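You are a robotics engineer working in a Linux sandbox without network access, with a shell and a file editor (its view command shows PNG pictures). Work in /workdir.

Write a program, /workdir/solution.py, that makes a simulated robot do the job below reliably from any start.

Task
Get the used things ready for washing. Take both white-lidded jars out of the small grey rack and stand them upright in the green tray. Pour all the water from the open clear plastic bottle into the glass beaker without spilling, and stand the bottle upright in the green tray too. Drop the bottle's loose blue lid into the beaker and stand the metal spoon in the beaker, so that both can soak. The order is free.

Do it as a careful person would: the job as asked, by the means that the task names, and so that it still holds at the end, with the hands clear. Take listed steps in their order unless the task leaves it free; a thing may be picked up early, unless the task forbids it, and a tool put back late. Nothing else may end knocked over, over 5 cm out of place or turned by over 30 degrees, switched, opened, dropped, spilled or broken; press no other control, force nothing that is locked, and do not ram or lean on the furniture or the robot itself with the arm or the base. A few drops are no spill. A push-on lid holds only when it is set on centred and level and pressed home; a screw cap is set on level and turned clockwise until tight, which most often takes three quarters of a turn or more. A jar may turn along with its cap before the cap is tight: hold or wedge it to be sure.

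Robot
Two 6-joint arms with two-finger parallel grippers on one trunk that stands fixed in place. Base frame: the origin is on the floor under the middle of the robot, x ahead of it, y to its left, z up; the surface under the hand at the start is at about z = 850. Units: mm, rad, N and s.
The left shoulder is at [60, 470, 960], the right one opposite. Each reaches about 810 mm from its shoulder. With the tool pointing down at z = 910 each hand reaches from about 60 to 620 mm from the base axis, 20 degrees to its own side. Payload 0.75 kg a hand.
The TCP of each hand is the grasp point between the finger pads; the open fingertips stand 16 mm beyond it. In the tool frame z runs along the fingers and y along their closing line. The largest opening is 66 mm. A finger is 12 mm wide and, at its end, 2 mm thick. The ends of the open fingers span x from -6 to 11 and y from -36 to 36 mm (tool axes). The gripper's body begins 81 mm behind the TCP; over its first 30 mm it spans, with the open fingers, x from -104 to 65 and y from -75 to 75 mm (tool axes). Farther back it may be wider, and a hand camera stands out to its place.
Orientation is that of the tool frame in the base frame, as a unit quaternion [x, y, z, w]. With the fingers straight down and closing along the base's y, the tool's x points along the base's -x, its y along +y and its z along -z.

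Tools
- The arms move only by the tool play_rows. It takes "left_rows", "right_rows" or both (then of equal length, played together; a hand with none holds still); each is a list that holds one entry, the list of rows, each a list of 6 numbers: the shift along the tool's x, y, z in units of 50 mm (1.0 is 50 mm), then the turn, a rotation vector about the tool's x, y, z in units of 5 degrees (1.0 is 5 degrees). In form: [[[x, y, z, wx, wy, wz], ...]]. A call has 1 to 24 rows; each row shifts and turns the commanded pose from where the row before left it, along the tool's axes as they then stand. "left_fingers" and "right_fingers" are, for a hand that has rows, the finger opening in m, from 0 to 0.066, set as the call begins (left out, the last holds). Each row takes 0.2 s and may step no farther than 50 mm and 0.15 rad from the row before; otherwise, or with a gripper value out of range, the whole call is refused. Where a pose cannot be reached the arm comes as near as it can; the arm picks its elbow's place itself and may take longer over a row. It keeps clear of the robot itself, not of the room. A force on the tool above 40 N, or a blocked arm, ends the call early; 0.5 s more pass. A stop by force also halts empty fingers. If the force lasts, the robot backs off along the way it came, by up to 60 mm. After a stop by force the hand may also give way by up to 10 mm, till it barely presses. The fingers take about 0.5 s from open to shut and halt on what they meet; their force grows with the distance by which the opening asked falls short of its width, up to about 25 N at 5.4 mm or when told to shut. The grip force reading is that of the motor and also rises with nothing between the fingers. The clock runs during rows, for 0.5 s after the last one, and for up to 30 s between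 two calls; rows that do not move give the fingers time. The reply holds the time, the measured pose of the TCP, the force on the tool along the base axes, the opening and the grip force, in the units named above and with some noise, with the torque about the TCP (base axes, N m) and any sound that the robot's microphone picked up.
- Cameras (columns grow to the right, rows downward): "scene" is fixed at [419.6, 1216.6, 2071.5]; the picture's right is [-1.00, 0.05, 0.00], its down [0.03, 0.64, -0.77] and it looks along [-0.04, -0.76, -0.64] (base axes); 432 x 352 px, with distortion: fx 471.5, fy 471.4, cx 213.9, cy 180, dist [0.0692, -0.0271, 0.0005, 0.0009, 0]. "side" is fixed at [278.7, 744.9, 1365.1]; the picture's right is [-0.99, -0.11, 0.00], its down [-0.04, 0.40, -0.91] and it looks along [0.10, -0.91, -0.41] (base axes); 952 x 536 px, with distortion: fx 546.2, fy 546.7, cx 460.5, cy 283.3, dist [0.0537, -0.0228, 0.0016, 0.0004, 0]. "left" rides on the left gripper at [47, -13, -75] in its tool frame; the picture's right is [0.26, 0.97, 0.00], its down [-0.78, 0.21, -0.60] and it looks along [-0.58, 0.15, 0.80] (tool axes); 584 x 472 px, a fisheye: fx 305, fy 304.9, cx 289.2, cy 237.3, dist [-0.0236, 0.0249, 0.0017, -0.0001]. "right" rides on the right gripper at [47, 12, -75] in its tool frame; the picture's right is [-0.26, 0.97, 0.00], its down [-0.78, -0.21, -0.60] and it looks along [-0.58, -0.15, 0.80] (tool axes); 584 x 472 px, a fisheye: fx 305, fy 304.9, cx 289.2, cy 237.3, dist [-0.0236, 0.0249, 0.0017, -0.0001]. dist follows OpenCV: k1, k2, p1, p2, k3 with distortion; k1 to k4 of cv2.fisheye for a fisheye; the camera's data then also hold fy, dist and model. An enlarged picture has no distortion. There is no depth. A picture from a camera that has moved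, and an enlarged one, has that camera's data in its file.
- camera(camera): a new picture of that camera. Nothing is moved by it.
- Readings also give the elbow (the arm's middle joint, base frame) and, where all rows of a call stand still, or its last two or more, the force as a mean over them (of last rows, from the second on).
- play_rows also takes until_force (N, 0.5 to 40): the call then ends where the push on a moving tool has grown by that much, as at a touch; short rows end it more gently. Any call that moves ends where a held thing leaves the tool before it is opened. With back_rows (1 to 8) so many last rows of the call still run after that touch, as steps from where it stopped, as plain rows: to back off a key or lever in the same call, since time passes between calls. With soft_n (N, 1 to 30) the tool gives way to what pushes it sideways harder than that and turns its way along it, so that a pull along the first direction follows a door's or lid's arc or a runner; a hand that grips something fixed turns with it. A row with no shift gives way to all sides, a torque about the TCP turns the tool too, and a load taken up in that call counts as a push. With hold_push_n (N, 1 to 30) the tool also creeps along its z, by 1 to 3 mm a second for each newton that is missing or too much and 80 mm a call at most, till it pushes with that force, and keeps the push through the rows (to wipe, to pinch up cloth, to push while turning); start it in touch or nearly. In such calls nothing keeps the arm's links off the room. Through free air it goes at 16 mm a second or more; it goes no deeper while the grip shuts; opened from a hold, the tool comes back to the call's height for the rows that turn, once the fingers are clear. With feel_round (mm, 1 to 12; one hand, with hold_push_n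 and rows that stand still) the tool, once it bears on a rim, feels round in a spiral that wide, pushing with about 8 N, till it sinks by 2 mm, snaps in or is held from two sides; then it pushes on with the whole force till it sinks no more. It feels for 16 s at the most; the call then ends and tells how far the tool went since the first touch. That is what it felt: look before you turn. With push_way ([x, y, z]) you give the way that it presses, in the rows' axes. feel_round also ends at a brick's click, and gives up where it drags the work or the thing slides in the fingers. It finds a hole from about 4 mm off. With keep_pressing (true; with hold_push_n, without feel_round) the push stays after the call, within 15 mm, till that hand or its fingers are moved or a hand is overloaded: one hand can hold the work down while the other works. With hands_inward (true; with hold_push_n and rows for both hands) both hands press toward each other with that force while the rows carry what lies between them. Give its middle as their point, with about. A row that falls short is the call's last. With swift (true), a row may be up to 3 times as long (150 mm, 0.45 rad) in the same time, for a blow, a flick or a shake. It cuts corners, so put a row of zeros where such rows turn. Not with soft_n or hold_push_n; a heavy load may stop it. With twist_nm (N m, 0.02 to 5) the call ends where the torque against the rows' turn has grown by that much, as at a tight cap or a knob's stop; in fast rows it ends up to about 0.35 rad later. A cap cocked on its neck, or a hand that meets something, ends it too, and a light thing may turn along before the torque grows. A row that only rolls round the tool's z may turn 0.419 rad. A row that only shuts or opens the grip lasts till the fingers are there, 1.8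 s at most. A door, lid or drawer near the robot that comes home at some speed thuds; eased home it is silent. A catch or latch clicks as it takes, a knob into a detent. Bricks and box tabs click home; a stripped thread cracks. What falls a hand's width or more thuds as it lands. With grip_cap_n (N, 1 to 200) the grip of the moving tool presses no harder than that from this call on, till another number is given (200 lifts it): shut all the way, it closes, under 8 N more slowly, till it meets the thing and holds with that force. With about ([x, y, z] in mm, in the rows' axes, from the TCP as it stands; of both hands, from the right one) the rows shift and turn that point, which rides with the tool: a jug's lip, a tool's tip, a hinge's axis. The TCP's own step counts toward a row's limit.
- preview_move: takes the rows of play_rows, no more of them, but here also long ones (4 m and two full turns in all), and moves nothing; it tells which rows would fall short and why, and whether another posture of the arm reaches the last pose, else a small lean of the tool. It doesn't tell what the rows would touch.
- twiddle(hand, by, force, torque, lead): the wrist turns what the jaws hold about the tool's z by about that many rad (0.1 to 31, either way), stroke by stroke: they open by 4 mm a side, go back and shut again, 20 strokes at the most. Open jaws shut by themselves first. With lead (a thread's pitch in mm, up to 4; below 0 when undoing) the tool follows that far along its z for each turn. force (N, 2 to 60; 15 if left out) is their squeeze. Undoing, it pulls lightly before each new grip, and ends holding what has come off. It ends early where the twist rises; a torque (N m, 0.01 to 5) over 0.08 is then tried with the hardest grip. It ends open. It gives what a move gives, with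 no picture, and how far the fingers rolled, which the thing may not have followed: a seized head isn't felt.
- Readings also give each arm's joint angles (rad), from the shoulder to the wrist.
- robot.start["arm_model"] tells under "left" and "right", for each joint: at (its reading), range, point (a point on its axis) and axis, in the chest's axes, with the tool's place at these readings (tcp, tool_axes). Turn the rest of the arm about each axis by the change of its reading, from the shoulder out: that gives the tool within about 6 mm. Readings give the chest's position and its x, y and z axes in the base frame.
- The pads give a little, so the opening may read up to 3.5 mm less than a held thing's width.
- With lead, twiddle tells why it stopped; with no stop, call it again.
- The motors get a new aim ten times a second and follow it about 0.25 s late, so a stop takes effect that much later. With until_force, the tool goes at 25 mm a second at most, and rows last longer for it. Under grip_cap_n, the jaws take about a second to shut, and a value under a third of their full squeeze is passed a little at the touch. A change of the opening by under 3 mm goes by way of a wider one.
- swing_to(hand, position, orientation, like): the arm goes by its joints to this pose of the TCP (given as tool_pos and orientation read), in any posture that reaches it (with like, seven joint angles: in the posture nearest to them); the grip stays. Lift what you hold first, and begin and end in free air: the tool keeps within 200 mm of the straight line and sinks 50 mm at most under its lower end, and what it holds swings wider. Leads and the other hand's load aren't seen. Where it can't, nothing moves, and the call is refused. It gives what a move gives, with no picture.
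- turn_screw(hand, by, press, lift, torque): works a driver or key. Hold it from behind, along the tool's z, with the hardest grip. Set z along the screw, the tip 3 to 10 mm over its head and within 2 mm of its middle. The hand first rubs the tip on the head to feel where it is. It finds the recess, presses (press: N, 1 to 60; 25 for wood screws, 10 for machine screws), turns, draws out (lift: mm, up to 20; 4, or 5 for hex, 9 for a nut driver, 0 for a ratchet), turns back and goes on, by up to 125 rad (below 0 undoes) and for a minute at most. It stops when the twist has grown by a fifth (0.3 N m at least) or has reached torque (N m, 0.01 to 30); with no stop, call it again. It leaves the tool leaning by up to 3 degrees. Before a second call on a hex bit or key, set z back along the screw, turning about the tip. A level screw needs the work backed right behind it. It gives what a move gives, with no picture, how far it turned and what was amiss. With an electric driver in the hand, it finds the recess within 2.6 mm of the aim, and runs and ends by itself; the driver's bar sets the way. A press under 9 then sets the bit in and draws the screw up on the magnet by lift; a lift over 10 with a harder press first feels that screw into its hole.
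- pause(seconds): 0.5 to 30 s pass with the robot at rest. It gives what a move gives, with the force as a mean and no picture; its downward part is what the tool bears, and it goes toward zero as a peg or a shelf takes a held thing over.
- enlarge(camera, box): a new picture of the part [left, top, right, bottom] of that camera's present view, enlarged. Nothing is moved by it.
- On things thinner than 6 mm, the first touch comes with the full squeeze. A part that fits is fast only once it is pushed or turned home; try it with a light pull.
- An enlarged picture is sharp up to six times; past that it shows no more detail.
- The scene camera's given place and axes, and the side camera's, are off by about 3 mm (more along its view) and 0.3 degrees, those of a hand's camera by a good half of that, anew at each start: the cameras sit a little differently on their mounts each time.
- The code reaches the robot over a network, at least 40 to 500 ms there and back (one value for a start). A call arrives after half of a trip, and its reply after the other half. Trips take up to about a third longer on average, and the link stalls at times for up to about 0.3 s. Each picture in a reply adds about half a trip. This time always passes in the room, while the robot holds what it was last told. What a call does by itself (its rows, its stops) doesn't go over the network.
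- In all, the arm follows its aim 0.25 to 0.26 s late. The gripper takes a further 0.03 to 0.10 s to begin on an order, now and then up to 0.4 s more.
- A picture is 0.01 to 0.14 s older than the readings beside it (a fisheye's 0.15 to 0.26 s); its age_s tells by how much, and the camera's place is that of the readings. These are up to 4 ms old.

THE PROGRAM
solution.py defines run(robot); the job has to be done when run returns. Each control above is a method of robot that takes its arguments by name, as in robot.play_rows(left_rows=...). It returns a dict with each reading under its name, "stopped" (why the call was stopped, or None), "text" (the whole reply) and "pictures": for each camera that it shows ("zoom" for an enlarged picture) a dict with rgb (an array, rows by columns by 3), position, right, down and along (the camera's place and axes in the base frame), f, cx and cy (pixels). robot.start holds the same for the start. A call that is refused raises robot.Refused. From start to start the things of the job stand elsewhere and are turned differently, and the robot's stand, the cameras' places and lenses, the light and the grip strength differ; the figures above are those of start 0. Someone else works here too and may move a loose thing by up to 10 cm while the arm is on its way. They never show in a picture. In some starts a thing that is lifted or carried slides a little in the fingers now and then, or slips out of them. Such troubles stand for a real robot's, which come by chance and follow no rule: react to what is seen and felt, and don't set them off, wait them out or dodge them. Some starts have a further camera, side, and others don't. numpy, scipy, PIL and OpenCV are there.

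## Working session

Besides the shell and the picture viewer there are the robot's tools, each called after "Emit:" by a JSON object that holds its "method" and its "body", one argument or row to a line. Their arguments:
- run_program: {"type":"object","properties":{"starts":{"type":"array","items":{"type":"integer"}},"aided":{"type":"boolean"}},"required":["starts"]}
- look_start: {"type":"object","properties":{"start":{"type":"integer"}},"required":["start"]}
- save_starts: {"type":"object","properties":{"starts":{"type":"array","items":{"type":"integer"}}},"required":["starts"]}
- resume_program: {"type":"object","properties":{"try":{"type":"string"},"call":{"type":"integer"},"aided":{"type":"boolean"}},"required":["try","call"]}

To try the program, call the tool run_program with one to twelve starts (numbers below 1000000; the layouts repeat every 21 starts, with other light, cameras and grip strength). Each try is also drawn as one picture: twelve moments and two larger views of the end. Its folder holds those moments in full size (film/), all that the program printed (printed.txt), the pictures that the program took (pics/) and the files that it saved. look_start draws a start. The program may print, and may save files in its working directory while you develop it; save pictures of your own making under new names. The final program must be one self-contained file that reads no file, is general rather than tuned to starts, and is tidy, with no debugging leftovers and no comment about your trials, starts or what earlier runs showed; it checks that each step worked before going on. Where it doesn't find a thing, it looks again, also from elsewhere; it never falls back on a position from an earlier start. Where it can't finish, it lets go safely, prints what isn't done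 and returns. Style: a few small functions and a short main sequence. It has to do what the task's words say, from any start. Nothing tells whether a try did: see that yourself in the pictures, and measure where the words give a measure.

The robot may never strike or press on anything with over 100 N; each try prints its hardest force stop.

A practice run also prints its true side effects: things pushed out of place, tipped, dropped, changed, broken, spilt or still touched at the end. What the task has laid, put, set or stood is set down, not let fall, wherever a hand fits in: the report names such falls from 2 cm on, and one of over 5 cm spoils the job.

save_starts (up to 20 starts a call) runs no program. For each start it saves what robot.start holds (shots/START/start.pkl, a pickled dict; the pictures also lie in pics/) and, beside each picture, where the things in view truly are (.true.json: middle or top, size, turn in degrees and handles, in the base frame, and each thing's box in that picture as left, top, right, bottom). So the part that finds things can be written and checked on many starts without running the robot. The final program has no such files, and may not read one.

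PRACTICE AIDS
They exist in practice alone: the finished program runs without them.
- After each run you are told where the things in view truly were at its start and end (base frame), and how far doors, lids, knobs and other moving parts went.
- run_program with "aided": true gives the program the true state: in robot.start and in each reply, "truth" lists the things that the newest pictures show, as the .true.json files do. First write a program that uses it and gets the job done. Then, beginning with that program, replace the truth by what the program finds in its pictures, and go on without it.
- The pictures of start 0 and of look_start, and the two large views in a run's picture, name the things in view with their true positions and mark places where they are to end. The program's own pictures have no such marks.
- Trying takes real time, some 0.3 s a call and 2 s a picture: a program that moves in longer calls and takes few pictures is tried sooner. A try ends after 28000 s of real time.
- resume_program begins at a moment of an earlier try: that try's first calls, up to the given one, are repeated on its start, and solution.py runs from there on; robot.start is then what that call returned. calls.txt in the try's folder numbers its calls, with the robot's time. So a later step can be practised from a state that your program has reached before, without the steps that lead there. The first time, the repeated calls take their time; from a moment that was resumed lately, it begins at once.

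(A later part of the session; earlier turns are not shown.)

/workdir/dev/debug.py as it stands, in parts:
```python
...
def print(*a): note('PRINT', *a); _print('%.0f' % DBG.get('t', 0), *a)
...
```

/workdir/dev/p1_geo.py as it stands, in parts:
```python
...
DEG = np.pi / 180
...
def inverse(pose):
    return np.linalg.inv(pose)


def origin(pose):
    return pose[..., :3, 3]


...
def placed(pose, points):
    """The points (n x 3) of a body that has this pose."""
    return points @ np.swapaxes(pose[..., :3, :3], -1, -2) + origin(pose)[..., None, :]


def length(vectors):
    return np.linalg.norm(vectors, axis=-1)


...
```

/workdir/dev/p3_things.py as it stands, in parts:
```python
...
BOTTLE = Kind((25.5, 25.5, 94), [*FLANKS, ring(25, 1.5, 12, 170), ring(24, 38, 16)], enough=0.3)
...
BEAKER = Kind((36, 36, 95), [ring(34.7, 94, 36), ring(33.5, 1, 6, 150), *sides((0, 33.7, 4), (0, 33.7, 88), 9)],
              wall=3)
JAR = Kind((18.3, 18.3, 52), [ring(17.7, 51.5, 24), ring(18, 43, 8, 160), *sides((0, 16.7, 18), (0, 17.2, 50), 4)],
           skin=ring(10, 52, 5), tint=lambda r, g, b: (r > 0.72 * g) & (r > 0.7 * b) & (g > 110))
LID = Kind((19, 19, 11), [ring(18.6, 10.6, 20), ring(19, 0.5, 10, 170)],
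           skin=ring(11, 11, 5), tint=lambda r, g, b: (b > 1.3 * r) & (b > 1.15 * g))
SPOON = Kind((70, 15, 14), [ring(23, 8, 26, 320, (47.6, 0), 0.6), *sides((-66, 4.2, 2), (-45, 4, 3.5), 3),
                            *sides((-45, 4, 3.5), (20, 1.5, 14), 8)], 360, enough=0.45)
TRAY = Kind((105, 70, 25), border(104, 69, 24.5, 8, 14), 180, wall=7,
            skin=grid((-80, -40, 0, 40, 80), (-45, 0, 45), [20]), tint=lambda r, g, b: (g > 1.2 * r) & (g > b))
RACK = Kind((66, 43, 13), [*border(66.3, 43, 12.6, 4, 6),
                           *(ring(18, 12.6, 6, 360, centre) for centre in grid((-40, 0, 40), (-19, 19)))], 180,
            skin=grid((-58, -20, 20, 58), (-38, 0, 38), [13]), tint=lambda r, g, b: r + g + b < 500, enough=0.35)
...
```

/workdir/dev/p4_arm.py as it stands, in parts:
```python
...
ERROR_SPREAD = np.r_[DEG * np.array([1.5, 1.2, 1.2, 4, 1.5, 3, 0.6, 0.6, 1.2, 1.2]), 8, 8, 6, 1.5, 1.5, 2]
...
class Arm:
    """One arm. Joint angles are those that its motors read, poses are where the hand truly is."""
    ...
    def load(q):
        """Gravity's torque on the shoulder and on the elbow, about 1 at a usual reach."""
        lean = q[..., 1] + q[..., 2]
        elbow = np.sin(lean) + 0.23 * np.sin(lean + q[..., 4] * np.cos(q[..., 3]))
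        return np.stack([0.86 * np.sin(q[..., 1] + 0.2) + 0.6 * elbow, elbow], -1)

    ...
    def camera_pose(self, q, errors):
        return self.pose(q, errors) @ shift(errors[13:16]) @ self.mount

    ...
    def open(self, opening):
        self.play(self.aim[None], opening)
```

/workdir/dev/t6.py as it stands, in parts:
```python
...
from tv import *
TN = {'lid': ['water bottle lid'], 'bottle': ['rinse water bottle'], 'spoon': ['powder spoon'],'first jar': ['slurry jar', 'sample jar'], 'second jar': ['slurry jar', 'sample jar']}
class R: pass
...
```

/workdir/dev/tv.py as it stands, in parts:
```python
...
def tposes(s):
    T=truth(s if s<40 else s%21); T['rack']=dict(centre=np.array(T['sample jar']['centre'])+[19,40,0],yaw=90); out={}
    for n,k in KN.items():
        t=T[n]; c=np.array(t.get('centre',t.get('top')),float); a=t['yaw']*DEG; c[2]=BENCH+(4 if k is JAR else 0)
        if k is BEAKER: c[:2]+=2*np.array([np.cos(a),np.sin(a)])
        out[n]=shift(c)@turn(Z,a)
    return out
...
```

```bash
cd /workdir/dev && for s in 13 14 21 15 16 17 18 19 20 22; do echo "== $s"; grep -e slid -e 'in hand bottle' -e 'PRINT' -e 'STOP' -e 'TRUE' -e SOUND /workdir/runs/011_start$s/trace.txt | sed -e 's/  */ /g' -e 's/in hand bottle call/ih/' -e 's/rinse water //' | awk '{k=$0; sub(/^ ?[0-9.]+ /,"",k)} k!=p{print} {p=k}' | cut -c1-130 | head -${N:-22}; done
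```

```text
== 13
 66.3 TRUE moved call 26 bottle [ 507. -163. 897.] -> [ 507. -166. 897.] tilt 0
 68.7 ih 28 [-2.8 -1.4 -1.6] tilt off -0 w 49.0 z 942.0
 73.3 slid 0.48672405421046977 [-5.1 0. -1.3] [ 0. -15.6 0. ]
 73.3 PRINT Trouble: the right arm does not get there
 75.3 ih 32 [-5.6 0.9 7.2] tilt off 16 w 49.0 z 1071.0
 80.4 PRINT Trouble: the right arm does not get there
 96.2 PRINT Not done: pour the water into the beaker
 99.6 ih 45 [-3.6 -1.7 9.7] tilt off 16 w 49.0 z 930.0
101.9 TRUE moved call 46 bottle [333. 4. 930.] -> [337. 5. 901.] tilt 14
104.8 TRUE moved call 49 bottle [337. 5. 901.] -> [326. -4. 897.] tilt 0
127.7 ih 61 [-2.5 -1.4 -1.7] tilt off -1 w 48.7 z 941.0
134.3 slid 0.4356879970024263 [-4.7 0. -0.7] [ 0. -1.1 0. ]
140.8 ih 65 [ 1.3 0.2 -3.7] tilt off -1 w 48.7 z 1124.0
148.9 TRUE moved call 73 bottle [601. -67. 939.] -> [603. -71. 901.] tilt 0
169.8 PRINT Trouble: it found no way there; nothing moved
176.7 STOP call 92 swing_to stopped (right hand): the force on the tool passed its limit at 40 N (the readings are from after the 
176.7 PRINT Trouble: row 2 steps farther than a row can; nothing moved
182.7 STOP call 101 play_rows stopped in row 3 (right hand): the force on the tool passed its limit at 40 N (the readings are from
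297.9 TRUE moved call 172 water bottle lid [319. 88. 856.] -> [320. 94. 897.] tilt 1
319.0 PRINT Trouble: there is no way to take the spoon
326.9 PRINT Not done: stand the spoon in the beaker
== 14
 69.5 TRUE moved call 27 bottle [ 546. -258. 897.] -> [ 546. -261. 898.] tilt 2
 71.9 ih 29 [-1.6 -4.2 -1.7] tilt off 2 w 47.6 z 938.0
 77.3 ih 31 [ 2.6 -2.4 -2.6] tilt off 1 w 47.6 z 1026.0
 77.3 slid 0.4192409977983657 [ -1.1 0. -10.1] [0. 5.7 0. ]
 84.4 ih 34 [3.9 0.5 0.4] tilt off 4 w 47.6 z 1006.0
 89.7 ih 37 [4.5 0.1 1.3] tilt off -2 w 47.6 z 978.0
111.1 ih 44 [ 3.9 0.4 -0. ] tilt off 5 w 47.2 z 1009.0
116.8 ih 45 [ 4.8 -1.2 2.5] tilt off -5 w 47.2 z 1100.0
131.3 ih 52 [ 1.7 -2.3 2.2] tilt off 5 w 47.2 z 937.0
132.5 slid 0.43318983079479856 [ -6.9 0. -12. ] [0. 9.7 0. ]
132.5 PRINT Trouble: the right arm does not get there
136.3 ih 59 [11.2 -2.2 6.2] tilt off -5 w 47.2 z 937.0
139.2 ih 60 [ 9.5 -0.6 6.6] tilt off 10 w 47.2 z 1064.0
145.6 ih 61 [ 9.5 -1.7 4.7] tilt off -15 w 47.2 z 1030.0
146.8 slid 0.3327942444043151 [-18.5 0. -12.8] [ 0. 19.9 0. ]
146.8 PRINT Trouble: the right arm does not get there
148.7 ih 64 [25.7 -0.5 1.9] tilt off -35 w 47.2 z 1030.0
155.4 PRINT Trouble: the right arm does not get there
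164.2 PRINT Not done: stand the bottle in the tray
164.2 PRINT Trouble: the right arm does not get there
213.3 ih 94 [24.4 1. 2.5] tilt off -34 w 47.2 z 1156.0
216.0 ih 95 [24.4 1. 2.5] tilt off -34 w 47.2 z 1156.0
== 21
 80.1 ih 31 [ 2.1 3.3 -1.8] tilt off 1 w 47.6 z 937.0
101.1 ih 41 [ 0.4 -1.8 -1.7] tilt off 0 w 47.6 z 980.0
128.3 ih 49 [ 2.1 1.6 -3.1] tilt off 0 w 47.4 z 1084.0
147.2 slid 0.39068361841941873 [-14.1 0. -11.4] [ 0. 10.3 0. ]
147.2 PRINT Trouble: the right arm does not get there
151.9 ih 63 [18.6 0.1 0.4] tilt off -10 w 47.4 z 938.0
154.9 ih 64 [19.1 0.1 0.4] tilt off 4 w 47.4 z 1067.0
163.4 ih 65 [19. 1.4 -0.2] tilt off -10 w 47.4 z 1067.0
165.7 PRINT Trouble: the right arm does not get there
173.8 slid 0.3324623825475514 [15.7 0. 8.5] [ 0. -12.3 0. ]
179.1 ih 73 [-0.2 1.4 1.2] tilt off 3 w 47.4 z 938.0
246.7 TRUE moved call 106 slurry jar [401. 280. 878.] -> [404. 280. 880.] tilt 5
== 15
 75.7 TRUE moved call 29 bottle [ 534. -113. 897.] -> [ 529. -116. 897.] tilt 1
 77.9 ih 31 [-0.6 -7.3 -3.4] tilt off 0 w 48.4 z 935.0
 82.7 ih 32 [-9.2 5.9 1.9] tilt off -0 w 48.3 z 1071.0
 87.4 ih 35 [-5. -0.5 -3.2] tilt off 1 w 48.3 z 1020.0
 88.5 slid 0.37137326983991303 [ -6.3 0. -11.3] [0. 2.3 0. ]
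 91.4 ih 39 [ 3.4 -2.3 6.3] tilt off 3 w 48.3 z 1007.0
 97.8 ih 42 [-4.3 -5.9 6.5] tilt off -2 w 48.4 z 975.0
103.4 TRUE moved call 44 lab beaker [440. 105. 907.] -> [433. 90. 897.] tilt 0
103.4 ih 44 [-9.4 0.7 -2. ] tilt off -2 w 48.0 z 1001.0
113.4 ih 48 [-2. -5.1 8. ] tilt off -2 w 48.0 z 989.0
116.4 ih 49 [ 2.5 -3.1 6.9] tilt off 3 w 48.0 z 1007.0
122.0 ih 50 [-8.8 -2.3 6.3] tilt off -2 w 48.0 z 1111.0
129.4 ih 53 [-5.1 -6.5 9.2] tilt off -1 w 47.9 z 1084.0
135.2 ih 56 [ 9.5 -7.3 12.5] tilt off 2 w 47.9 z 925.0
142.2 ih 63 [-5.5 -4.8 11.4] tilt off -1 w 47.9 z 1078.0
147.9 ih 66 [10.4 -6.8 12.7] tilt off 2 w 47.7 z 925.0
151.6 TRUE moved call 69 bottle [624. 48. 925.] -> [626. 46. 901.] tilt 0
157.0 TRUE moved call 73 bottle [626. 46. 901.] -> [618. 58. 901.] tilt 0
157.0 TRUE moved call 73 jar tray [618. 112. 864.] -> [611. 124. 854.] tilt None
252.2 TRUE moved call 141 water bottle lid [320. 140. 855.] -> [318. 137. 856.] tilt 0
318.9 TRUE moved call 178 powder spoon [ 344. -126. 857.] -> [ 337. -128. 895.] tilt 1
== 16
 83.0 ih 30 [-0.2 1.4 -2.8] tilt off 0 w 48.1 z 938.0
 87.5 ih 31 [ 2.7 -3.1 0.6] tilt off -1 w 48.1 z 1022.0
 94.2 ih 34 [-1.8 -0. -3.5] tilt off -1 w 48.1 z 1013.0
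155.8 TRUE moved call 59 bottle [601. -9. 937.] -> [598. -8. 901.] tilt 0
157.5 ih 61 [ 1.7 1.2 -2. ] tilt off -1 w 47.7 z 901.0
304.3 TRUE moved call 135 water bottle lid [320. 40. 855.] -> [316. 38. 857.] tilt 2
307.3 TRUE moved call 137 water bottle lid [316. 38. 857.] -> [322. 37. 900.] tilt 3
325.4 TRUE moved call 148 water bottle lid [311. -37. 953.] -> [315. -42. 880.] tilt 25
367.8 TRUE moved call 166 powder spoon [ 342. -296. 857.] -> [ 340. -298. 896.] tilt 5
389.0 TRUE moved call 175 water bottle lid [314. -41. 894.] -> [316. -43. 859.] tilt 0
== 17
 60.3 TRUE moved call 23 bottle [ 571. -199. 897.] -> [ 574. -199. 897.] tilt 0
 62.3 ih 25 [-3.6 -0.3 0.2] tilt off -1 w 49.0 z 938.0
 81.7 ih 35 [-7.4 3.5 0.4] tilt off -0 w 48.6 z 1001.0
 94.6 ih 40 [-3.2 0.7 0.9] tilt off -0 w 48.6 z 1016.0
118.5 TRUE moved call 54 bottle [669. -74. 941.] -> [669. -71. 901.] tilt 1
123.1 TRUE moved call 58 bottle [670. -71. 901.] -> [667. -74. 901.] tilt 0
123.1 TRUE moved call 58 jar tray [639. -49. 864.] -> [637. -52. 854.] tilt None
185.5 TRUE moved call 90 slurry jar [610. -15. 915.] -> [606. -20. 878.] tilt 2
237.3 TRUE moved call 120 sample jar [568. -79. 918.] -> [571. -80. 878.] tilt 1
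294.3 TRUE moved call 161 powder spoon [ 432. -333. 857.] -> [ 433. -330. 903.] tilt 8
== 18
 69.4 ih 31 [-1.4 -0.1 3.8] tilt off -1 w 49.4 z 936.0
 73.8 ih 32 [-1.9 3.6 6.4] tilt off 0 w 49.4 z 1026.0
 79.0 ih 35 [-2.9 -0.5 7.5] tilt off 1 w 49.4 z 1007.0
110.4 ih 50 [-1.5 1.4 3.9] tilt off -0 w 48.6 z 1076.0
253.6 TRUE moved call 144 water bottle lid [320. 140. 856.] -> [323. 142. 899.] tilt 0
267.1 TRUE moved call 158 water bottle lid [319. 34. 952.] -> [320. 29. 877.] tilt 18
299.6 TRUE moved call 174 powder spoon [ 358. -268. 857.] -> [ 355. -269. 857.] tilt 8
301.7 TRUE moved call 176 powder spoon [ 355. -269. 857.] -> [ 367. -285. 857.] tilt 0
301.7 PRINT Trouble: the spoon slipped out of the fingers
302.5 STOP call 177 play_rows stopped in row 1 (right hand): the held thing left the tool; the commanded pose is now the measured 
341.0 STOP call 202 play_rows stopped in row 18 (right hand): the held thing left the tool; the commanded pose is now the measured
341.0 TRUE moved call 202 powder spoon [ 368. -282. 906.] -> [ 379. -233. 857.] tilt 5
341.0 PRINT Trouble: the spoon slipped out of the fingers
353.1 PRINT Trouble: there is no way to take the spoon
363.8 PRINT Not done: stand the spoon in the beaker
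== 19
 82.2 ih 27 [ 2. -1.6 1.2] tilt off 0 w 49.0 z 933.0
150.7 TRUE moved call 57 bottle [627. -41. 938.] -> [627. -38. 901.] tilt 1
209.0 PRINT Trouble: the fingers missed the first jar
433.5 PRINT Not done: stand the first jar in the tray
525.5 TRUE moved call 224 water bottle lid [320. 90. 855.] -> [317. 91. 856.] tilt 1
528.4 TRUE moved call 226 water bottle lid [317. 91. 856.] -> [319. 88. 900.] tilt 1
548.6 TRUE moved call 238 water bottle lid [387. -16. 949.] -> [395. -18. 873.] tilt 13
== 20
 66.4 TRUE moved call 25 bottle [ 578. -272. 897.] -> [ 580. -270. 897.] tilt 0
 68.5 ih 27 [-0.5 0.4 -0.9] tilt off -0 w 49.3 z 939.0
 72.9 ih 28 [3.2 2. 4.6] tilt off -1 w 49.3 z 1061.0
 84.5 ih 36 [-0.6 -0.6 4.6] tilt off -1 w 49.3 z 976.0
229.4 TRUE moved call 121 slurry jar [557. 22. 921.] -> [555. 20. 878.] tilt 1
250.1 TRUE moved call 137 water bottle lid [320. 40. 856.] -> [318. 38. 900.] tilt 1
264.6 TRUE moved call 149 water bottle lid [349. -92. 947.] -> [348. -98. 860.] tilt 1
267.2 TRUE moved call 150 lab beaker [346. -91. 898.] -> [345. -87. 897.] tilt 0
267.2 TRUE moved call 150 water bottle lid [348. -98. 860.] -> [346. -82. 894.] tilt 1
299.9 TRUE moved call 163 powder spoon [ 435. -227. 857.] -> [ 438. -141. 857.] tilt 13
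301.7 TRUE moved call 165 powder spoon [ 438. -141. 857.] -> [ 444. -141. 863.] tilt 93
== 22
122.4 ih 52 [ 0.8 -0.3 -0.5] tilt off 0 w 49.4 z 939.0
277.2 TRUE moved call 138 sample jar [331. -8. 916.] -> [333. -5. 874.] tilt 0
355.4 TRUE moved call 193 water bottle lid [409. 12. 952.] -> [410. 5. 873.] tilt 12
388.7 TRUE moved call 207 powder spoon [ 384. -237. 857.] -> [ 398. -148. 857.] tilt 5
395.5 PRINT Trouble: the fingers missed the spoon
473.7 TRUE moved call 248 powder spoon [ 398. -148. 857.] -> [ 395. -146. 901.] tilt 1
492.6 TRUE moved call 258 water bottle lid [411. 5. 894.] -> [413. 3. 859.] tilt 0
```

```bash
cd /workdir/dev && sed -n 1,140p /workdir/runs/011_start15/trace.txt | sed -e 's/ q \[.*//' -e 's/  */ /g' | cut -c1-170
```

```text
 15.7 seek tray 0.79 d1213 [623.6 120.3 852. ]
 15.7 seek rack 0.49 d1287 [425.7 249.1 852. ]
 15.7 seek beaker 0.67 d1179 [440.6 94.2 852. ]
 15.7 seek lid 0.79 d1218 [326.7 146.4 852. ]
 15.7 seek first jar 0.65 d1259 [406.9 210.5 852. ]
 15.7 seek second jar 0.60 d1317 [406.9 290.2 852. ]
 15.7 seek bottle 0.55 d1062 [ 540.1 -106.6 852. ]
 15.7 seek spoon 0.62 d1051 [ 350.3 -120.3 852. ]
 15.7 plan bottle left cost 7.9 pitch 32 h 42 flip 1
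 45.0 look left call 15 [ 342.2 260.8 1037.2] held None
 46.1 see tray 0.83 d476 lat 11.2 dep 25.5 
 46.1 see rack 0.52 d282 lat 3.1 dep -10.2 
 46.1 see lid 0.85 d296 lat 0.7 dep 2.6 
 46.1 see first jar 0.67 d282 lat 0.8 dep -6.7 
 46.1 see second jar 0.67 d267 lat 1.5 dep -11.9 
 46.1 see tray 0.76 d461 lat 2.1 dep 6.2 
 46.1 see rack 0.46 d277 lat 2.6 dep -14.6 
 46.1 see lid 0.83 d294 lat 0.4 dep -0.0 
 46.1 see first jar 0.68 d280 lat 1.0 dep -8.5 
 46.1 see second jar 0.72 d267 lat 1.3 dep -9.2 
 46.1 errors [-0.3 -0.7 0.3 -2.6 -2.7 1. -0.1 0.1 -0.2 -0.7] [-8.6 6.5 -9.4 0.4 0. 0.6]
 50.9 look left call 18 [ 210.8 153.3 1041.9] held None
 52.0 see rack 0.36 d373 lat 1.5 dep -13.8 
 52.0 see beaker 0.42 d375 lat 4.7 dep -16.8 
 52.0 see lid 0.82 d305 lat 3.4 dep -0.1 
 52.0 see first jar 0.52 d345 lat 2.7 dep -16.8 
 52.0 see second jar 0.26 d360 lat 2.2 dep -21.2 
 52.0 see spoon 0.60 d441 lat 0.9 dep 18.9 
 52.0 see rack 0.37 d373 lat 1.8 dep -9.2 
 52.0 see beaker 0.45 d375 lat 2.8 dep -12.0 
 52.0 see lid 0.83 d306 lat 0.6 dep 5.5 
 52.0 see first jar 0.52 d347 lat 1.9 dep -9.9 
 52.0 see second jar 0.26 d360 lat 3.5 dep -16.0 
 52.0 see spoon 0.59 d441 lat 1.3 dep 19.9 
 52.0 seek second jar 0.26 d378 lat 1.8 dep 1.7 [407.9 288.2 852. ]
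 52.0 errors [-0.8 -1. 0.7 -1.6 -1.3 0.3 -0.2 0.2 -0.2 -1.6] [ -0.8 3.1 -10.2 -0.2 0. 1. ]
 52.0 plan bottle left cost 11.7 pitch 32 h 42 flip 1
 58.2 look left call 21 [488.7 -49.6 934.8] held None
 59.2 see bottle 0.11 d188 lat 8.8 dep 3.1 
 59.2 seek bottle 0.22 d204 lat 14.7 dep 19.0 [ 563.8 -112.2 852. ]
 59.2 errors [-0.8 -1. 0.7 -1.6 -1.3 0.3 -0.2 0.2 -0.2 -1.6] [ -0.8 3.1 -10.2 -0.2 0. 1. ]
 62.6 look left call 24 [ 448.8 -4.7 1027.7] held None
 63.8 see tray 0.69 d344 lat 8.8 dep 11.8 
 63.8 see bottle 0.35 d323 lat 13.8 dep 15.7 
 63.8 seek spoon 0.40 d270 lat 13.1 dep -2.5 [ 363.3 -119.6 852. ]
 63.8 errors [-0.1 -1. -0.6 -2. -0.2 1. 0. 0. 0.8 -2. ] [ -3. 6.6 -13.9 0.2 -0.9 -0.3]
 71.2 reach bottle call 26 at [ 542.6 -105.5 892. ] miss [-1.2 0.8 -4.3] rot 0.8 w 66.0 F [-17.1, 20.2, 2.8]
 75.7 TRUE moved call 29 rinse water bottle [ 534. -113. 897.] -> [ 529. -116. 897.] tilt 1
 75.7 grasp bottle call 29 at [ 542.6 -105.5 892. ] miss [ 0.7 -0.1 -0.6] rot 0.4 w 48.4 F [17.0, -19.8, -0.1]
 77.9 in hand bottle call 31 [-0.6 -7.3 -3.4] tilt off 0 w 48.4 z 935.0
 82.7 in hand bottle call 32 [-9.2 5.9 1.9] tilt off -0 w 48.3 z 1071.0
 82.7 look left call 34 [ 508. 259.4 1063.9] held bottle
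 83.8 see beaker 0.55 d350 lat 5.2 dep 2.4 
 83.8 see lid 0.65 d364 lat 5.2 dep 18.1 
 83.8 errors [-0.1 -0.6 0.1 -1.9 -0.9 1.2 -0.1 0.1 0.6 -1.8] [-1.8 6. -7.3 0.2 -0.9 -0.4]
 87.4 in hand bottle call 35 [-5. -0.5 -3.2] tilt off 1 w 48.3 z 1020.0
 87.4 look left call 37 [ 453.3 117.8 1009. ] held bottle
 88.5 slid 0.37137326983991303 [ -6.3 0. -11.3] [0. 2.3 0. ]
 88.5 see spoon 0.52 d387 lat 3.3 dep 23.9 
 88.5 errors [-0.1 -0.4 -0.2 -1.9 -0.6 1.1 -0.2 0. 0.3 -1.7] [-1.2 7.2 -8.5 0.2 -0.9 -0.1]
 88.5 seek beaker 0.66 d1181 lat 2.2 dep -0.6 [441. 95.4 850. ]
 91.4 in hand bottle call 39 [ 3.4 -2.3 6.3] tilt off 3 w 48.3 z 1007.0
 91.4 look left call 41 [453.2 113.9 997. ] held bottle
 92.5 see spoon 0.49 d376 lat 0.9 dep 23.3 
 92.5 errors [-0.1 -0.3 -0.2 -1.8 -0.7 1.1 -0.2 0. 0.2 -1.7] [-1.2 7.8 -8.2 0.2 -1. -0.2]
 97.8 in hand bottle call 42 [-4.3 -5.9 6.5] tilt off -2 w 48.4 z 975.0
 97.8 pour bottle call 42 at [477.5 156. 970.5] miss [-0.3 0.6 1.5] rot 0.2 w 48.4 F [-10.1, 11.4, -1.9]
103.4 TRUE moved call 44 lab beaker [440. 105. 907.] -> [433. 90. 897.] tilt 0
103.4 in hand bottle call 44 [-9.4 0.7 -2. ] tilt off -2 w 48.0 z 1001.0
107.8 pour bottle call 46 at [ 464.8 134. 1018.6] miss [ 0.6 0.3 -0.5] rot 0.7 w 48.0 F [-4.4, 11.1, 2.0]
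113.4 in hand bottle call 48 [-2. -5.1 8. ] tilt off -2 w 48.0 z 989.0
116.4 in hand bottle call 49 [ 2.5 -3.1 6.9] tilt off 3 w 48.0 z 1007.0
122.0 in hand bottle call 50 [-8.8 -2.3 6.3] tilt off -2 w 48.0 z 1111.0
122.0 look left call 52 [ 427.4 228.6 1103.3] held bottle
123.1 see rack 0.51 d317 lat 1.2 dep -11.2 
123.1 see beaker 0.60 d349 lat 2.2 dep -9.6 
123.1 see first jar 0.70 d311 lat 2.4 dep -11.4 
123.1 see second jar 0.61 d314 lat 2.4 dep -11.6 
123.1 see spoon 0.47 d463 lat 1.3 dep -18.5 
123.1 errors [ 0. -0.1 -0. -1.8 -0.9 1.1 -0.1 0.1 -0.3 -2. ] [ 0.5 8.8 -10.9 -0.5 -1.6 -0.5]
123.1 water 50.625
129.4 in hand bottle call 53 [-5.1 -6.5 9.2] tilt off -1 w 47.9 z 1084.0
129.4 look left call 55 [ 516.9 337.1 1073.2] held bottle
130.5 see tray 0.71 d408 lat 5.5 dep 8.2 
130.5 errors [ 0.1 -0.1 0. -1.8 -0.9 1.3 0.1 0.1 -0.3 -2.8] [ 0.7 9.7 -14.8 -0.1 -2. -0.5]
130.5 tray 6.733630168258454 [58.5 -0. 4. ]
135.2 in hand bottle call 56 [ 9.5 -7.3 12.5] tilt off 2 w 47.9 z 925.0
135.2 look left call 58 [637.8 60.6 923.3] held bottle
136.3 errors [ 0.1 -0.1 0. -1.8 -0.9 1.3 0.1 0.1 -0.3 -2.8] [ 0.7 9.7 -14.8 -0.1 -2. -0.5]
136.3 seek tray 0.56 d1203 lat 14.9 dep -11.6 [627.7 102.5 850. ]
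142.2 in hand bottle call 63 [-5.5 -4.8 11.4] tilt off -1 w 47.9 z 1078.0
142.2 look left call 65 [ 521. 337.5 1069. ] held bottle
143.2 see tray 0.72 d403 lat 3.0 dep 6.9 
143.2 errors [ 0.2 -0.1 0.1 -1.7 -0.8 1.3 0.1 0.1 -0.3 -3.1] [ 0.6 9.8 -16.3 0.1 -2. -0.7]
143.2 tray 6.835379538289679 [58.5 -0. 4. ]
147.9 in hand bottle call 66 [10.4 -6.8 12.7] tilt off 2 w 47.7 z 925.0
147.9 look left call 68 [636.5 59.2 924.3] held bottle
149.0 errors [ 0.2 -0.1 0.1 -1.7 -0.8 1.3 0.1 0.1 -0.3 -3.1] [ 0.6 9.8 -16.3 0.1 -2. -0.7]
151.6 TRUE moved call 69 rinse water bottle [624. 48. 925.] -> [626. 46. 901.] tilt 0
151.6 stand bottle call 69 at [635.6 58.5 880.9] miss [ 3. -0.9 19.1] rot 1.9 w 47.7 F [5.6, -2.1, 9.5]
157.0 TRUE moved call 73 rinse water bottle [626. 46. 901.] -> [618. 58. 901.] tilt 0
157.0 TRUE moved call 73 jar tray [618. 112. 864.] -> [611. 124. 854.] tilt None
157.8 look left call 76 [608.2 136.6 922. ] held None
158.9 see bottle 0.28 d186 lat 9.7 dep 5.8 
158.9 seek bottle 0.27 d301 lat 48.3 dep 121.0 [744.4 -16.8 852. ]
158.9 errors [ 0.2 -0.1 0.1 -1.7 -0.8 1.3 0.1 0.1 -0.3 -3.1] [ 0.6 9.8 -16.3 0.1 -2. -0.7]
162.7 look left call 79 [ 544.6 163.4 1035. ] held None
163.8 see tray 0.55 d295 lat 7.5 dep 10.3 
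163.8 see bottle 0.46 d289 lat 3.5 dep -21.5 
163.8 errors [ 0. -0.2 0. -1.7 -0.8 1.1 0.1 0. -0.3 -3. ] [ 0.2 9.8 -16.1 0.1 -2.5 -1.2]
163.8 plan first jar left cost 2.2 pitch 40 h 46 flip 1
163.8 plan first jar left cost 2.2 pitch 40 h 46 flip 1
170.7 look left call 82 [343.7 180.5 959. ] held None
171.8 see tray 0.55 d356 lat 14.2 dep -20.2 
171.8 see rack 0.37 d234 lat 3.1 dep 1.0 
171.8 see beaker 0.47 d205 lat 6.8 dep -7.4 
171.8 see first jar 0.57 d195 lat 1.3 dep -3.0 
171.8 see second jar 0.48 d238 lat 0.2 dep -4.5 
171.8 see bottle 0.33 d402 lat 9.6 dep 9.7 
171.8 errors [ 0.2 -0.2 0.4 -1.7 -0.9 1.1 -0.1 -0.2 -0.3 -1.9] [ 4. 9.3 -11.6 1.6 -2.4 -3. ]
176.4 reach first jar call 84 at [406.5 208.6 900. ] miss [-0.5 -0.2 -1.8] rot 0.4 w 60.7 F [-0.2, -1.9, 5.7]
178.0 grasp first jar call 85 at [406.5 208.6 900. ] miss [-0.1 -0.2 -2.2] rot 0.3 w 33.2 F [-3.0, 2.5, 3.6]
180.2 in hand first jar call 87 [-3.3 -5. -0.1] tilt off 3 w 33.2 z 925.0
183.1 in hand first jar call 88 [-7.1 -5.2 3.7] tilt off 1 w 33.2 z 1049.0
183.1 look left call 90 [ 410.1 235.3 1069.3] held first jar
184.2 see tray 0.65 d374 lat 9.6 dep -25.7 
184.2 see rack 0.45 d277 lat 3.3 dep -7.3 
184.2 see second jar 0.69 d275 lat 1.8 dep -8.2 
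184.2 see bottle 0.46 d408 lat 4.5 dep -15.2 
184.2 errors [ 0.2 -0.2 0.2 -1.8 -0.8 1. -0.1 0.1 -0.5 -1.7] [ 4.6 8.7 -11.9 1. -1.9 -2.8]
184.2 tray 0.9366436727565496 [-32.8 30.7 4. ]
188.7 in hand first jar call 91 [ 3.4 -5.3 7.1] tilt off 2 w 33.2 z 910.0
188.7 look left call 93 [647.3 159.4 939.2] held first jar
189.8 errors [ 0.2 -0.2 0.2 -1.8 -0.8 1. -0.1 0.1 -0.5 -1.7] [ 4.6 8.7 -11.9 1. -1.9 -2.8]
189.8 seek tray 0.33 d1231 lat 19.4 dep 15.3 [615.4 146.6 850. ]
193.5 stand first jar call 98 at [646.7 159.7 896. ] miss [ 3.2 1. 10.8] rot 1.3 w 33.2 F [-0.8, -0.5, 9.4]
200.8 look left call 105 [576.2 160.1 950.8] held None
202.1 see tray 0.52 d165 lat 11.7 dep -14.4 
202.1 see first jar 0.38 d202 lat 1.6 dep 6.4 
202.1 see bottle 0.49 d189 lat 0.2 dep -16.1 
```

```bash
cd /workdir/dev && cat > sight.py <<'EOF'
# collect sightings with true places -> sight.pkl
import sys,pickle,numpy as np,glob
from tv import *
TN = {'tray': ['jar tray'], 'beaker': ['lab beaker'], 'lid': ['water bottle lid'], 'bottle': ['rinse water bottle'], 'spoon': ['powder spoon'],'first jar': ['slurry jar', 'sample jar'], 'second jar': ['slurry jar', 'sample jar']}
KK={'tray':TRAY,'rack':RACK,'beaker':BEAKER,'lid':LID,'bottle':BOTTLE,'spoon':SPOON,'first jar':JAR,'second jar':JAR}
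try: OUT=pickle.load(open('sight.pkl','rb'))
except Exception: OUT={}
for run in sorted(glob.glob('/workdir/runs/0[01]*')):
    key=run.split('/')[-1]
    if key in OUT or key<'008' or not glob.glob(run+'/log.pkl'): continue
    L=pickle.load(open(run+'/log.pkl','rb')); s=int(key.split('start')[1]); T0=tposes(s)
    if 'truth' not in L['start']: continue
    state={}; states=[]
    for name,k,r in [(0,0,L['start'])]+L['calls']:
        for t in r.get('truth') or []:
            if t.get('centre',t.get('top'))[0]<720: state[t['name']]=t
        states.append(dict(state))
    rows={}
    for e in L['events']:
        if e[0]=='  see':
            _,n,name,sc,P,F=e; arm=L['calls'][n-1][1]['camera']; rep=L['calls'][n-2][2]; kind=KK[name]
            if name=='rack': c=origin(T0['rack'])
            else:
                xs=[states[n][a] for a in TN[name] if a in states[n]]
                if not xs: continue
                t=min(xs,key=lambda t:length(t.get('centre',t.get('top'))-origin(P))); c=np.array(t.get('centre',t.get('top')),float)
                if name=='beaker': a=t['yaw']*DEG; c[:2]+=2*np.array([np.cos(a),np.sin(a)])
                c[2]=850+4*(name=='bottle' and c[2]>899 or 'jar' in name and c[2]>876)
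            rows[n,name]=dict(n=n,arm=arm,name=name,score=sc,q=np.delete(rep[arm+'_joint angles'],2),local=placed(inverse(F)@P,kind.middle[None])[0],true=c+kind.middle,w=rep[arm+'_width'],force=rep[arm+'_contact_force'])
    st={k:v for k,v in L['start'].items()}; st['pictures']={k:{a:b for a,b in v.items() if a!='rgb'} for k,v in st['pictures'].items()}
    OUT[key]=dict(start=st,rows=list(rows.values())); print(key,len(rows))
pickle.dump(OUT,open('sight.pkl','wb'))
EOF
python3 sight.py | tr '\n' ' '; cat > sfit.py <<'EOF'
import sys,pickle,numpy as np
from tv import *
KK={'tray':TRAY,'rack':RACK,'beaker':BEAKER,'lid':LID,'bottle':BOTTLE,'spoon':SPOON,'first jar':JAR,'second jar':JAR}
OUT=pickle.load(open('sight.pkl','rb'))
def table(key,name):
    class R: start=OUT[key]['start']
    arm=Arm(R,name); rows=[r for r in OUT[key]['rows'] if r['arm']==name and r['score']>KK[r['name']].enough+0.05]
    q=np.array([r['q'] for r in rows]); seen=np.array([r['local'] for r in rows]); true=np.array([r['true'] for r in rows]); W=[]
    for r in rows:
        m=r['local']; away=length(m); along=np.outer(m,m)/(m@m)
        W.append((np.eye(3)-along)/(0.5+0.003*away)+along/(away*(0.004+0.0015*away/KK[r['name']].size[1])))
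    return arm,rows,q,seen,true,np.array(W)
if __name__=='__main__':
  E=[]
  for key in OUT:
    for name in('left','right'):
        arm,rows,q,seen,true,W=table(key,name)
        if len(rows)<12: continue
        def d(x): return placed(inverse(arm.camera_pose(q,x*ERROR_SPREAD)),true[:,None])[:,0]-seen
        def f(x): return np.r_[x*0.7,(d(x)[:,None]@W).ravel()]
        x=least_squares(f,np.zeros(16),loss='soft_l1',f_scale=1.5).x; D=d(x); u=seen/length(seen)[:,None]; dep=(D*u).sum(1); lat=length(D-dep[:,None]*u)
        e=x*ERROR_SPREAD; e[:10]/=DEG; E.append(e)
        print(key[4:],name[0],len(rows),e,'lat %.1f dep%% %.1f/%.1f'%(np.median(lat),np.median(dep/length(seen))*100,np.median(abs(dep/length(seen)))*100))
  print(np.mean(E,0),np.std(E,0))
EOF
python3 sfit.py | sed 's/  */ /g'
```

```text
008_start0 74 009_start1 100 009_start2 79 009_start3 77 009_start4 94 010_start10 75 010_start11 58 010_start4 80 010_start5 73 010_start6 70 010_start7 70 010_start8 189 010_start9 66 011_start12 82 011_start13 114 011_start14 65 011_start15 94 011_start16 91 011_start17 78 011_start18 72 011_start19 127 011_start20 94 011_start21 83 011_start22 134 011_start8 97 start0 l 43 [-1.7 0.6 0.2 5.5 -0.6 2.5 0. -0.1 -0.6 -0.6 -1.9 4.8 -0.8 -1.6 0.8 -2.3] lat 1.0 dep% 0.4/1.4
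start0 r 21 [ 0.9 -0.4 0.7 -3.1 0.8 -0.2 0.6 -0.6 -0.1 -0.3 2.2 4.3 1.4 0.6 1.6 2.1] lat 1.0 dep% 0.1/1.7
start1 l 50 [ 0.1 1.2 -0.5 -0.2 -0.1 4.2 -0.5 -0. -0. 0.3 -1.9 1.5 3.9 1.4 1.2 0.1] lat 0.8 dep% 0.3/1.0
start1 r 27 [ 0.3 -0.2 -0.8 -2.2 -0.1 1.5 0.1 0.3 -0.4 0.6 -2.9 4.6 1.6 -0.5 0.1 0.6] lat 1.1 dep% -0.1/1.0
start2 l 51 [ 0.6 0.7 0.2 -1.7 -0.4 0.9 0.1 -0.3 -0.3 -0.5 -1.9 0.5 0. 0.4 1.6 -0.5] lat 0.9 dep% 0.1/1.0
start2 r 13 [ 0.9 -0.3 -0.1 -4. -0.4 -4.6 0.5 0.1 0. 0.4 -3.7 1.8 3.3 0.5 0.9 -3.9] lat 0.8 dep% -1.7/2.6
start3 l 43 [-1.1 0.7 0.6 3.3 -1. -0. -0.2 -0.6 -0.5 -0.3 -3.8 3.4 -0.2 1.4 1.5 -1.8] lat 0.9 dep% 0.1/1.2
start3 r 23 [-1.1 -0. 0.3 0.7 -0.4 -4.2 0. 0.2 0.4 0.3 -5.3 3.5 4.5 -0.1 2. -1.4] lat 1.3 dep% 0.0/1.6
start4 l 43 [ 0.5 -0.2 0.5 -1.7 1. 2.1 -0. 0.5 0.1 -0. 8. -2. 3.8 -1.1 1.1 0.8] lat 1.1 dep% 0.4/0.9
start4 r 32 [ 1.5 -0.3 0.2 -5.2 -0. -2.4 0. -0.3 -0.1 0.8 -0.3 5.9 3.1 1.8 -0.2 -0.8] lat 1.5 dep% 0.1/1.4
start10 l 34 [ 1.5 0.2 -0.2 -4. -3. 3. 0. 0.3 -0.3 -0.1 -9.5 0.2 -4.7 -2.7 0.9 -0.6] lat 0.9 dep% 0.4/1.5
start10 r 37 [-1. -0.4 0.7 3.1 -2.4 -4.9 0.2 -0.3 0.1 -0.3 -6.6 -0.6 -2.2 -0. -0.4 -3. ] lat 1.3 dep% 0.1/1.6
start11 r 41 [-0.1 1. 0.2 1. 0.4 4. 0.1 -0.1 0.6 -1. 3. -1.4 -2.7 -2.5 0.8 -3.4] lat 1.2 dep% 0.0/1.1
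start4 l 44 [ 0.3 -0.3 0.5 -1.8 1.5 1.8 -0.1 0. 0.3 0.1 6.3 -3.3 -0.6 -1.6 0.8 -1.6] lat 1.1 dep% 0.6/1.0
start4 r 22 [ 1.6 -1.8 -0.3 -5.2 -0. -2.3 0.3 0.4 -0.6 1.2 0.6 6.2 -0. 1.2 -0.3 0.2] lat 1.1 dep% 0.8/1.5
start5 l 30 [ 0.7 -0.6 0.6 -2.7 -0.7 0. -0.1 -0.7 0.1 1.1 -2.6 -2.2 0.7 0.2 1.4 1.8] lat 1.0 dep% 0.5/0.7
start5 r 35 [-0.6 -0.8 0.2 2.8 -1.3 -4.5 0. -0.1 0.2 0.8 -2.9 -4.2 2. -0. -0.4 -1.4] lat 1.0 dep% 0.2/1.3
start6 l 40 [ 1.1 -0.8 -0.8 -3.8 -0.5 2. 0.1 0.4 0.4 0.7 -4.1 -3.8 -1.9 -0.8 -0.2 2.5] lat 0.9 dep% 0.3/1.0
start6 r 21 [ 0.1 -1. -0. -0.2 1.1 0.8 0. -0. -1. 0.6 2.9 1. 1.3 1.7 -1.1 -1.4] lat 0.9 dep% 0.4/1.2
start7 l 24 [ 0.7 0.6 -0.4 -1.9 0.7 -2.3 0.2 0.2 -0.3 -0.7 3.1 -2.4 -1.4 0.7 0.3 1.9] lat 1.1 dep% 0.1/1.2
start7 r 39 [-0.2 -0.6 -0. 1. -1.2 3.2 0.1 0.2 0. 0.4 -3.8 -0.6 -0.6 -2.5 -1.4 -0.4] lat 1.1 dep% 0.2/1.4
start8 l 46 [ 0. 0.1 -0.1 -0.2 -2.1 -3.7 0. 0.3 -0.1 -0.5 -7.2 -1.6 -2.8 -0.1 -0.4 0.9] lat 1.1 dep% 0.4/0.8
start8 r 88 [ 0.9 -0.1 0.3 1.7 1.1 -2.1 0.3 -0. 1.1 0.4 29.8 -12.4 -12.8 -8.8 13.2 -8.8] lat 3.3 dep% 0.5/3.2
start9 l 47 [-2.3 0.6 0.4 7.2 1.6 -1.2 -0.1 -0.5 -0.5 -0.2 6.6 5.6 -0.1 -1.5 0.6 -0.1] lat 0.7 dep% 0.7/1.0
start9 r 15 [ 0.2 -1.1 0.6 -0.8 0.5 -0.8 0.5 0.2 -0.2 -0.2 4.2 3.2 -1.1 -0.6 -2.4 2.9] lat 0.8 dep% 1.2/1.6
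start12 l 33 [-0.1 0.5 0.1 0.8 -0.5 2.3 -0. -0.3 -0.3 0. -1.9 1.3 1.9 -2. -0.3 1.5] lat 1.0 dep% 0.4/1.0
start12 r 44 [-1.5 -0.5 -0.1 4.4 -1.1 -0.1 0.2 0.3 0. -0. -3.4 -2.5 -0. 1.6 -0.2 -1. ] lat 1.1 dep% 0.5/1.5
start13 l 48 [-0.4 -1. 0.6 1.2 0.5 -0.5 0.2 0.3 0.4 -0. 3.6 -1.3 -0.2 0.3 1.8 -1.3] lat 0.9 dep% 0.3/1.3
start13 r 47 [ 0.2 -0.4 0.3 -0.5 0.9 -1.1 -0.2 -0.1 0.9 0.5 1.9 5.4 -5.2 2.9 -3.5 -1.8] lat 1.4 dep% -0.4/1.8
start14 l 41 [ 0.4 0.1 -0.3 -1.2 -1.9 1.3 0. -0.1 -0.2 0.2 -7.3 0.3 -1.7 -3.6 0.3 2.3] lat 0.9 dep% 0.4/0.9
start14 r 24 [-0.6 -0.1 0.2 2.1 -2.3 0.4 0.4 0.1 0.3 -0.5 -6.9 -1.5 -2.5 0.7 3.8 -2.5] lat 0.7 dep% 0.0/1.2
start15 l 58 [ 0.4 1.6 -0.5 -1.9 -0.6 1.2 0. 0.3 -1.7 -1.1 -2.1 0.9 -6. -1.5 -0.6 -0.5] lat 1.4 dep% 0.4/1.5
start15 r 20 [-0.3 0.1 -0.8 1.3 1.1 -2.5 0.2 0.1 -0.2 -0.1 2.3 -2.5 1.8 -0.3 3.1 -4. ] lat 0.7 dep% 0.9/1.3
start16 l 52 [-0.2 0.5 -0.9 0.4 1.7 -1.5 0. 0.7 -0.5 -0.1 4.3 1.7 -2.2 0.2 1.5 -0.6] lat 1.3 dep% 1.0/1.3
start16 r 28 [ 1.1 -0.7 0.4 -3.4 0.6 -1.3 0.1 -0.3 -0.6 0.2 3.9 1.6 -1.2 -0.2 1.3 -1. ] lat 0.9 dep% 0.4/1.6
start17 l 24 [ 0.4 -0.4 0.6 -1.4 -0. -3.1 0.1 -0.3 -0.4 0.4 1.3 -2.2 -2.2 0.4 0.2 -2.4] lat 1.1 dep% 0.7/1.0
start17 r 49 [ 0.9 0.3 -0.3 -3.3 -0.7 0.6 0. -0.2 -0. 0.2 -4.1 2.9 1.7 -4.3 2.7 2.3] lat 1.3 dep% -0.0/1.4
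start18 l 44 [ 0.4 0.5 -0.3 -1.1 -0.7 1.4 0.1 0.3 -0.4 -0.5 -3. -0.4 -2.2 -1.3 3.2 -2.2] lat 0.9 dep% 0.0/1.1
start18 r 22 [ 0.8 0.7 0.3 -2.9 -0.6 -1.7 -0. -0.2 0.6 0. -0.9 0.8 0.3 -1.2 -0.3 0.3] lat 0.8 dep% -0.7/2.0
start19 l 31 [-0. -0.9 0.2 0.5 -0.7 -2.1 -0. 0.1 0.1 0.5 -0.6 0.2 -1.6 1.1 1.1 -0.7] lat 0.9 dep% 0.2/0.6
start19 r 75 [-0.8 0.1 -0.3 1.8 -1.2 -1.7 -0. -0.3 0.2 0.2 -7.3 0.8 -1.5 1. 1.8 -1.3] lat 1.1 dep% -0.1/1.1
start20 l 34 [-0.1 -0.4 0.1 0.2 0. 3. 0.4 -0.5 0. -0.4 -0.9 0. -3.9 -4.5 2.1 3.4] lat 1.1 dep% 0.6/1.3
start20 r 46 [ -0. -1.1 -0.2 0.4 -3.1 1.6 0. -0.2 -0.7 1.1 -12.2 -0.3 -2.7 -4.6 0.3 2.9] lat 1.3 dep% -0.0/0.9
start21 l 47 [-1.7 0.1 -0.2 5.5 -0.9 2.1 0.2 0.7 -0.5 -0.8 -0.6 4.5 -1.5 2.6 -2. -3.6] lat 1.1 dep% 0.5/0.8
start21 r 29 [ 0.9 -0.2 -0. -3.2 0.7 0. 0.1 0.1 -0.6 -0.1 1.2 4.1 0.4 0.6 -1. 1.9] lat 1.2 dep% -0.0/0.9
start22 l 72 [ 0. 0.1 0.3 -0.2 -0.2 4.3 0.2 -0.2 -0.5 -0.3 -1.6 -1.1 -2.4 -3.6 1.3 1.2] lat 1.0 dep% 0.5/1.2
start22 r 42 [ 0.6 -0.1 -0.7 -2.3 -0.4 1.5 0.2 0.4 -0.2 0.2 -3.5 1.8 2.1 -1. 0.4 0.5] lat 1.0 dep% 0.4/1.3
start8 l 48 [ 0.1 0.3 -0.1 -0.3 -2.3 -3.5 0.1 0.4 -0.5 -0.5 -6.1 -0.5 -2.7 -0.5 -0.6 -0.3] lat 1.1 dep% 0.6/0.8
start8 r 38 [-0.2 -0.7 -0.2 1.3 0.5 -2.4 -0.1 -0.3 -0.7 0.6 2. -3. -3. -1.4 0.3 0.1] lat 1.3 dep% -0.2/1.3
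[ 0.1 -0.1 0. -0.3 -0.3 -0.2 0.1 0. -0.1 0.1 -0.7 0.5 -0.8 -0.7 0.8 -0.5] [0.9 0.7 0.4 2.7 1.2 2.4 0.2 0.3 0.5 0.5 6.1 3.3 2.9 2.1 2.3 2.2]
```

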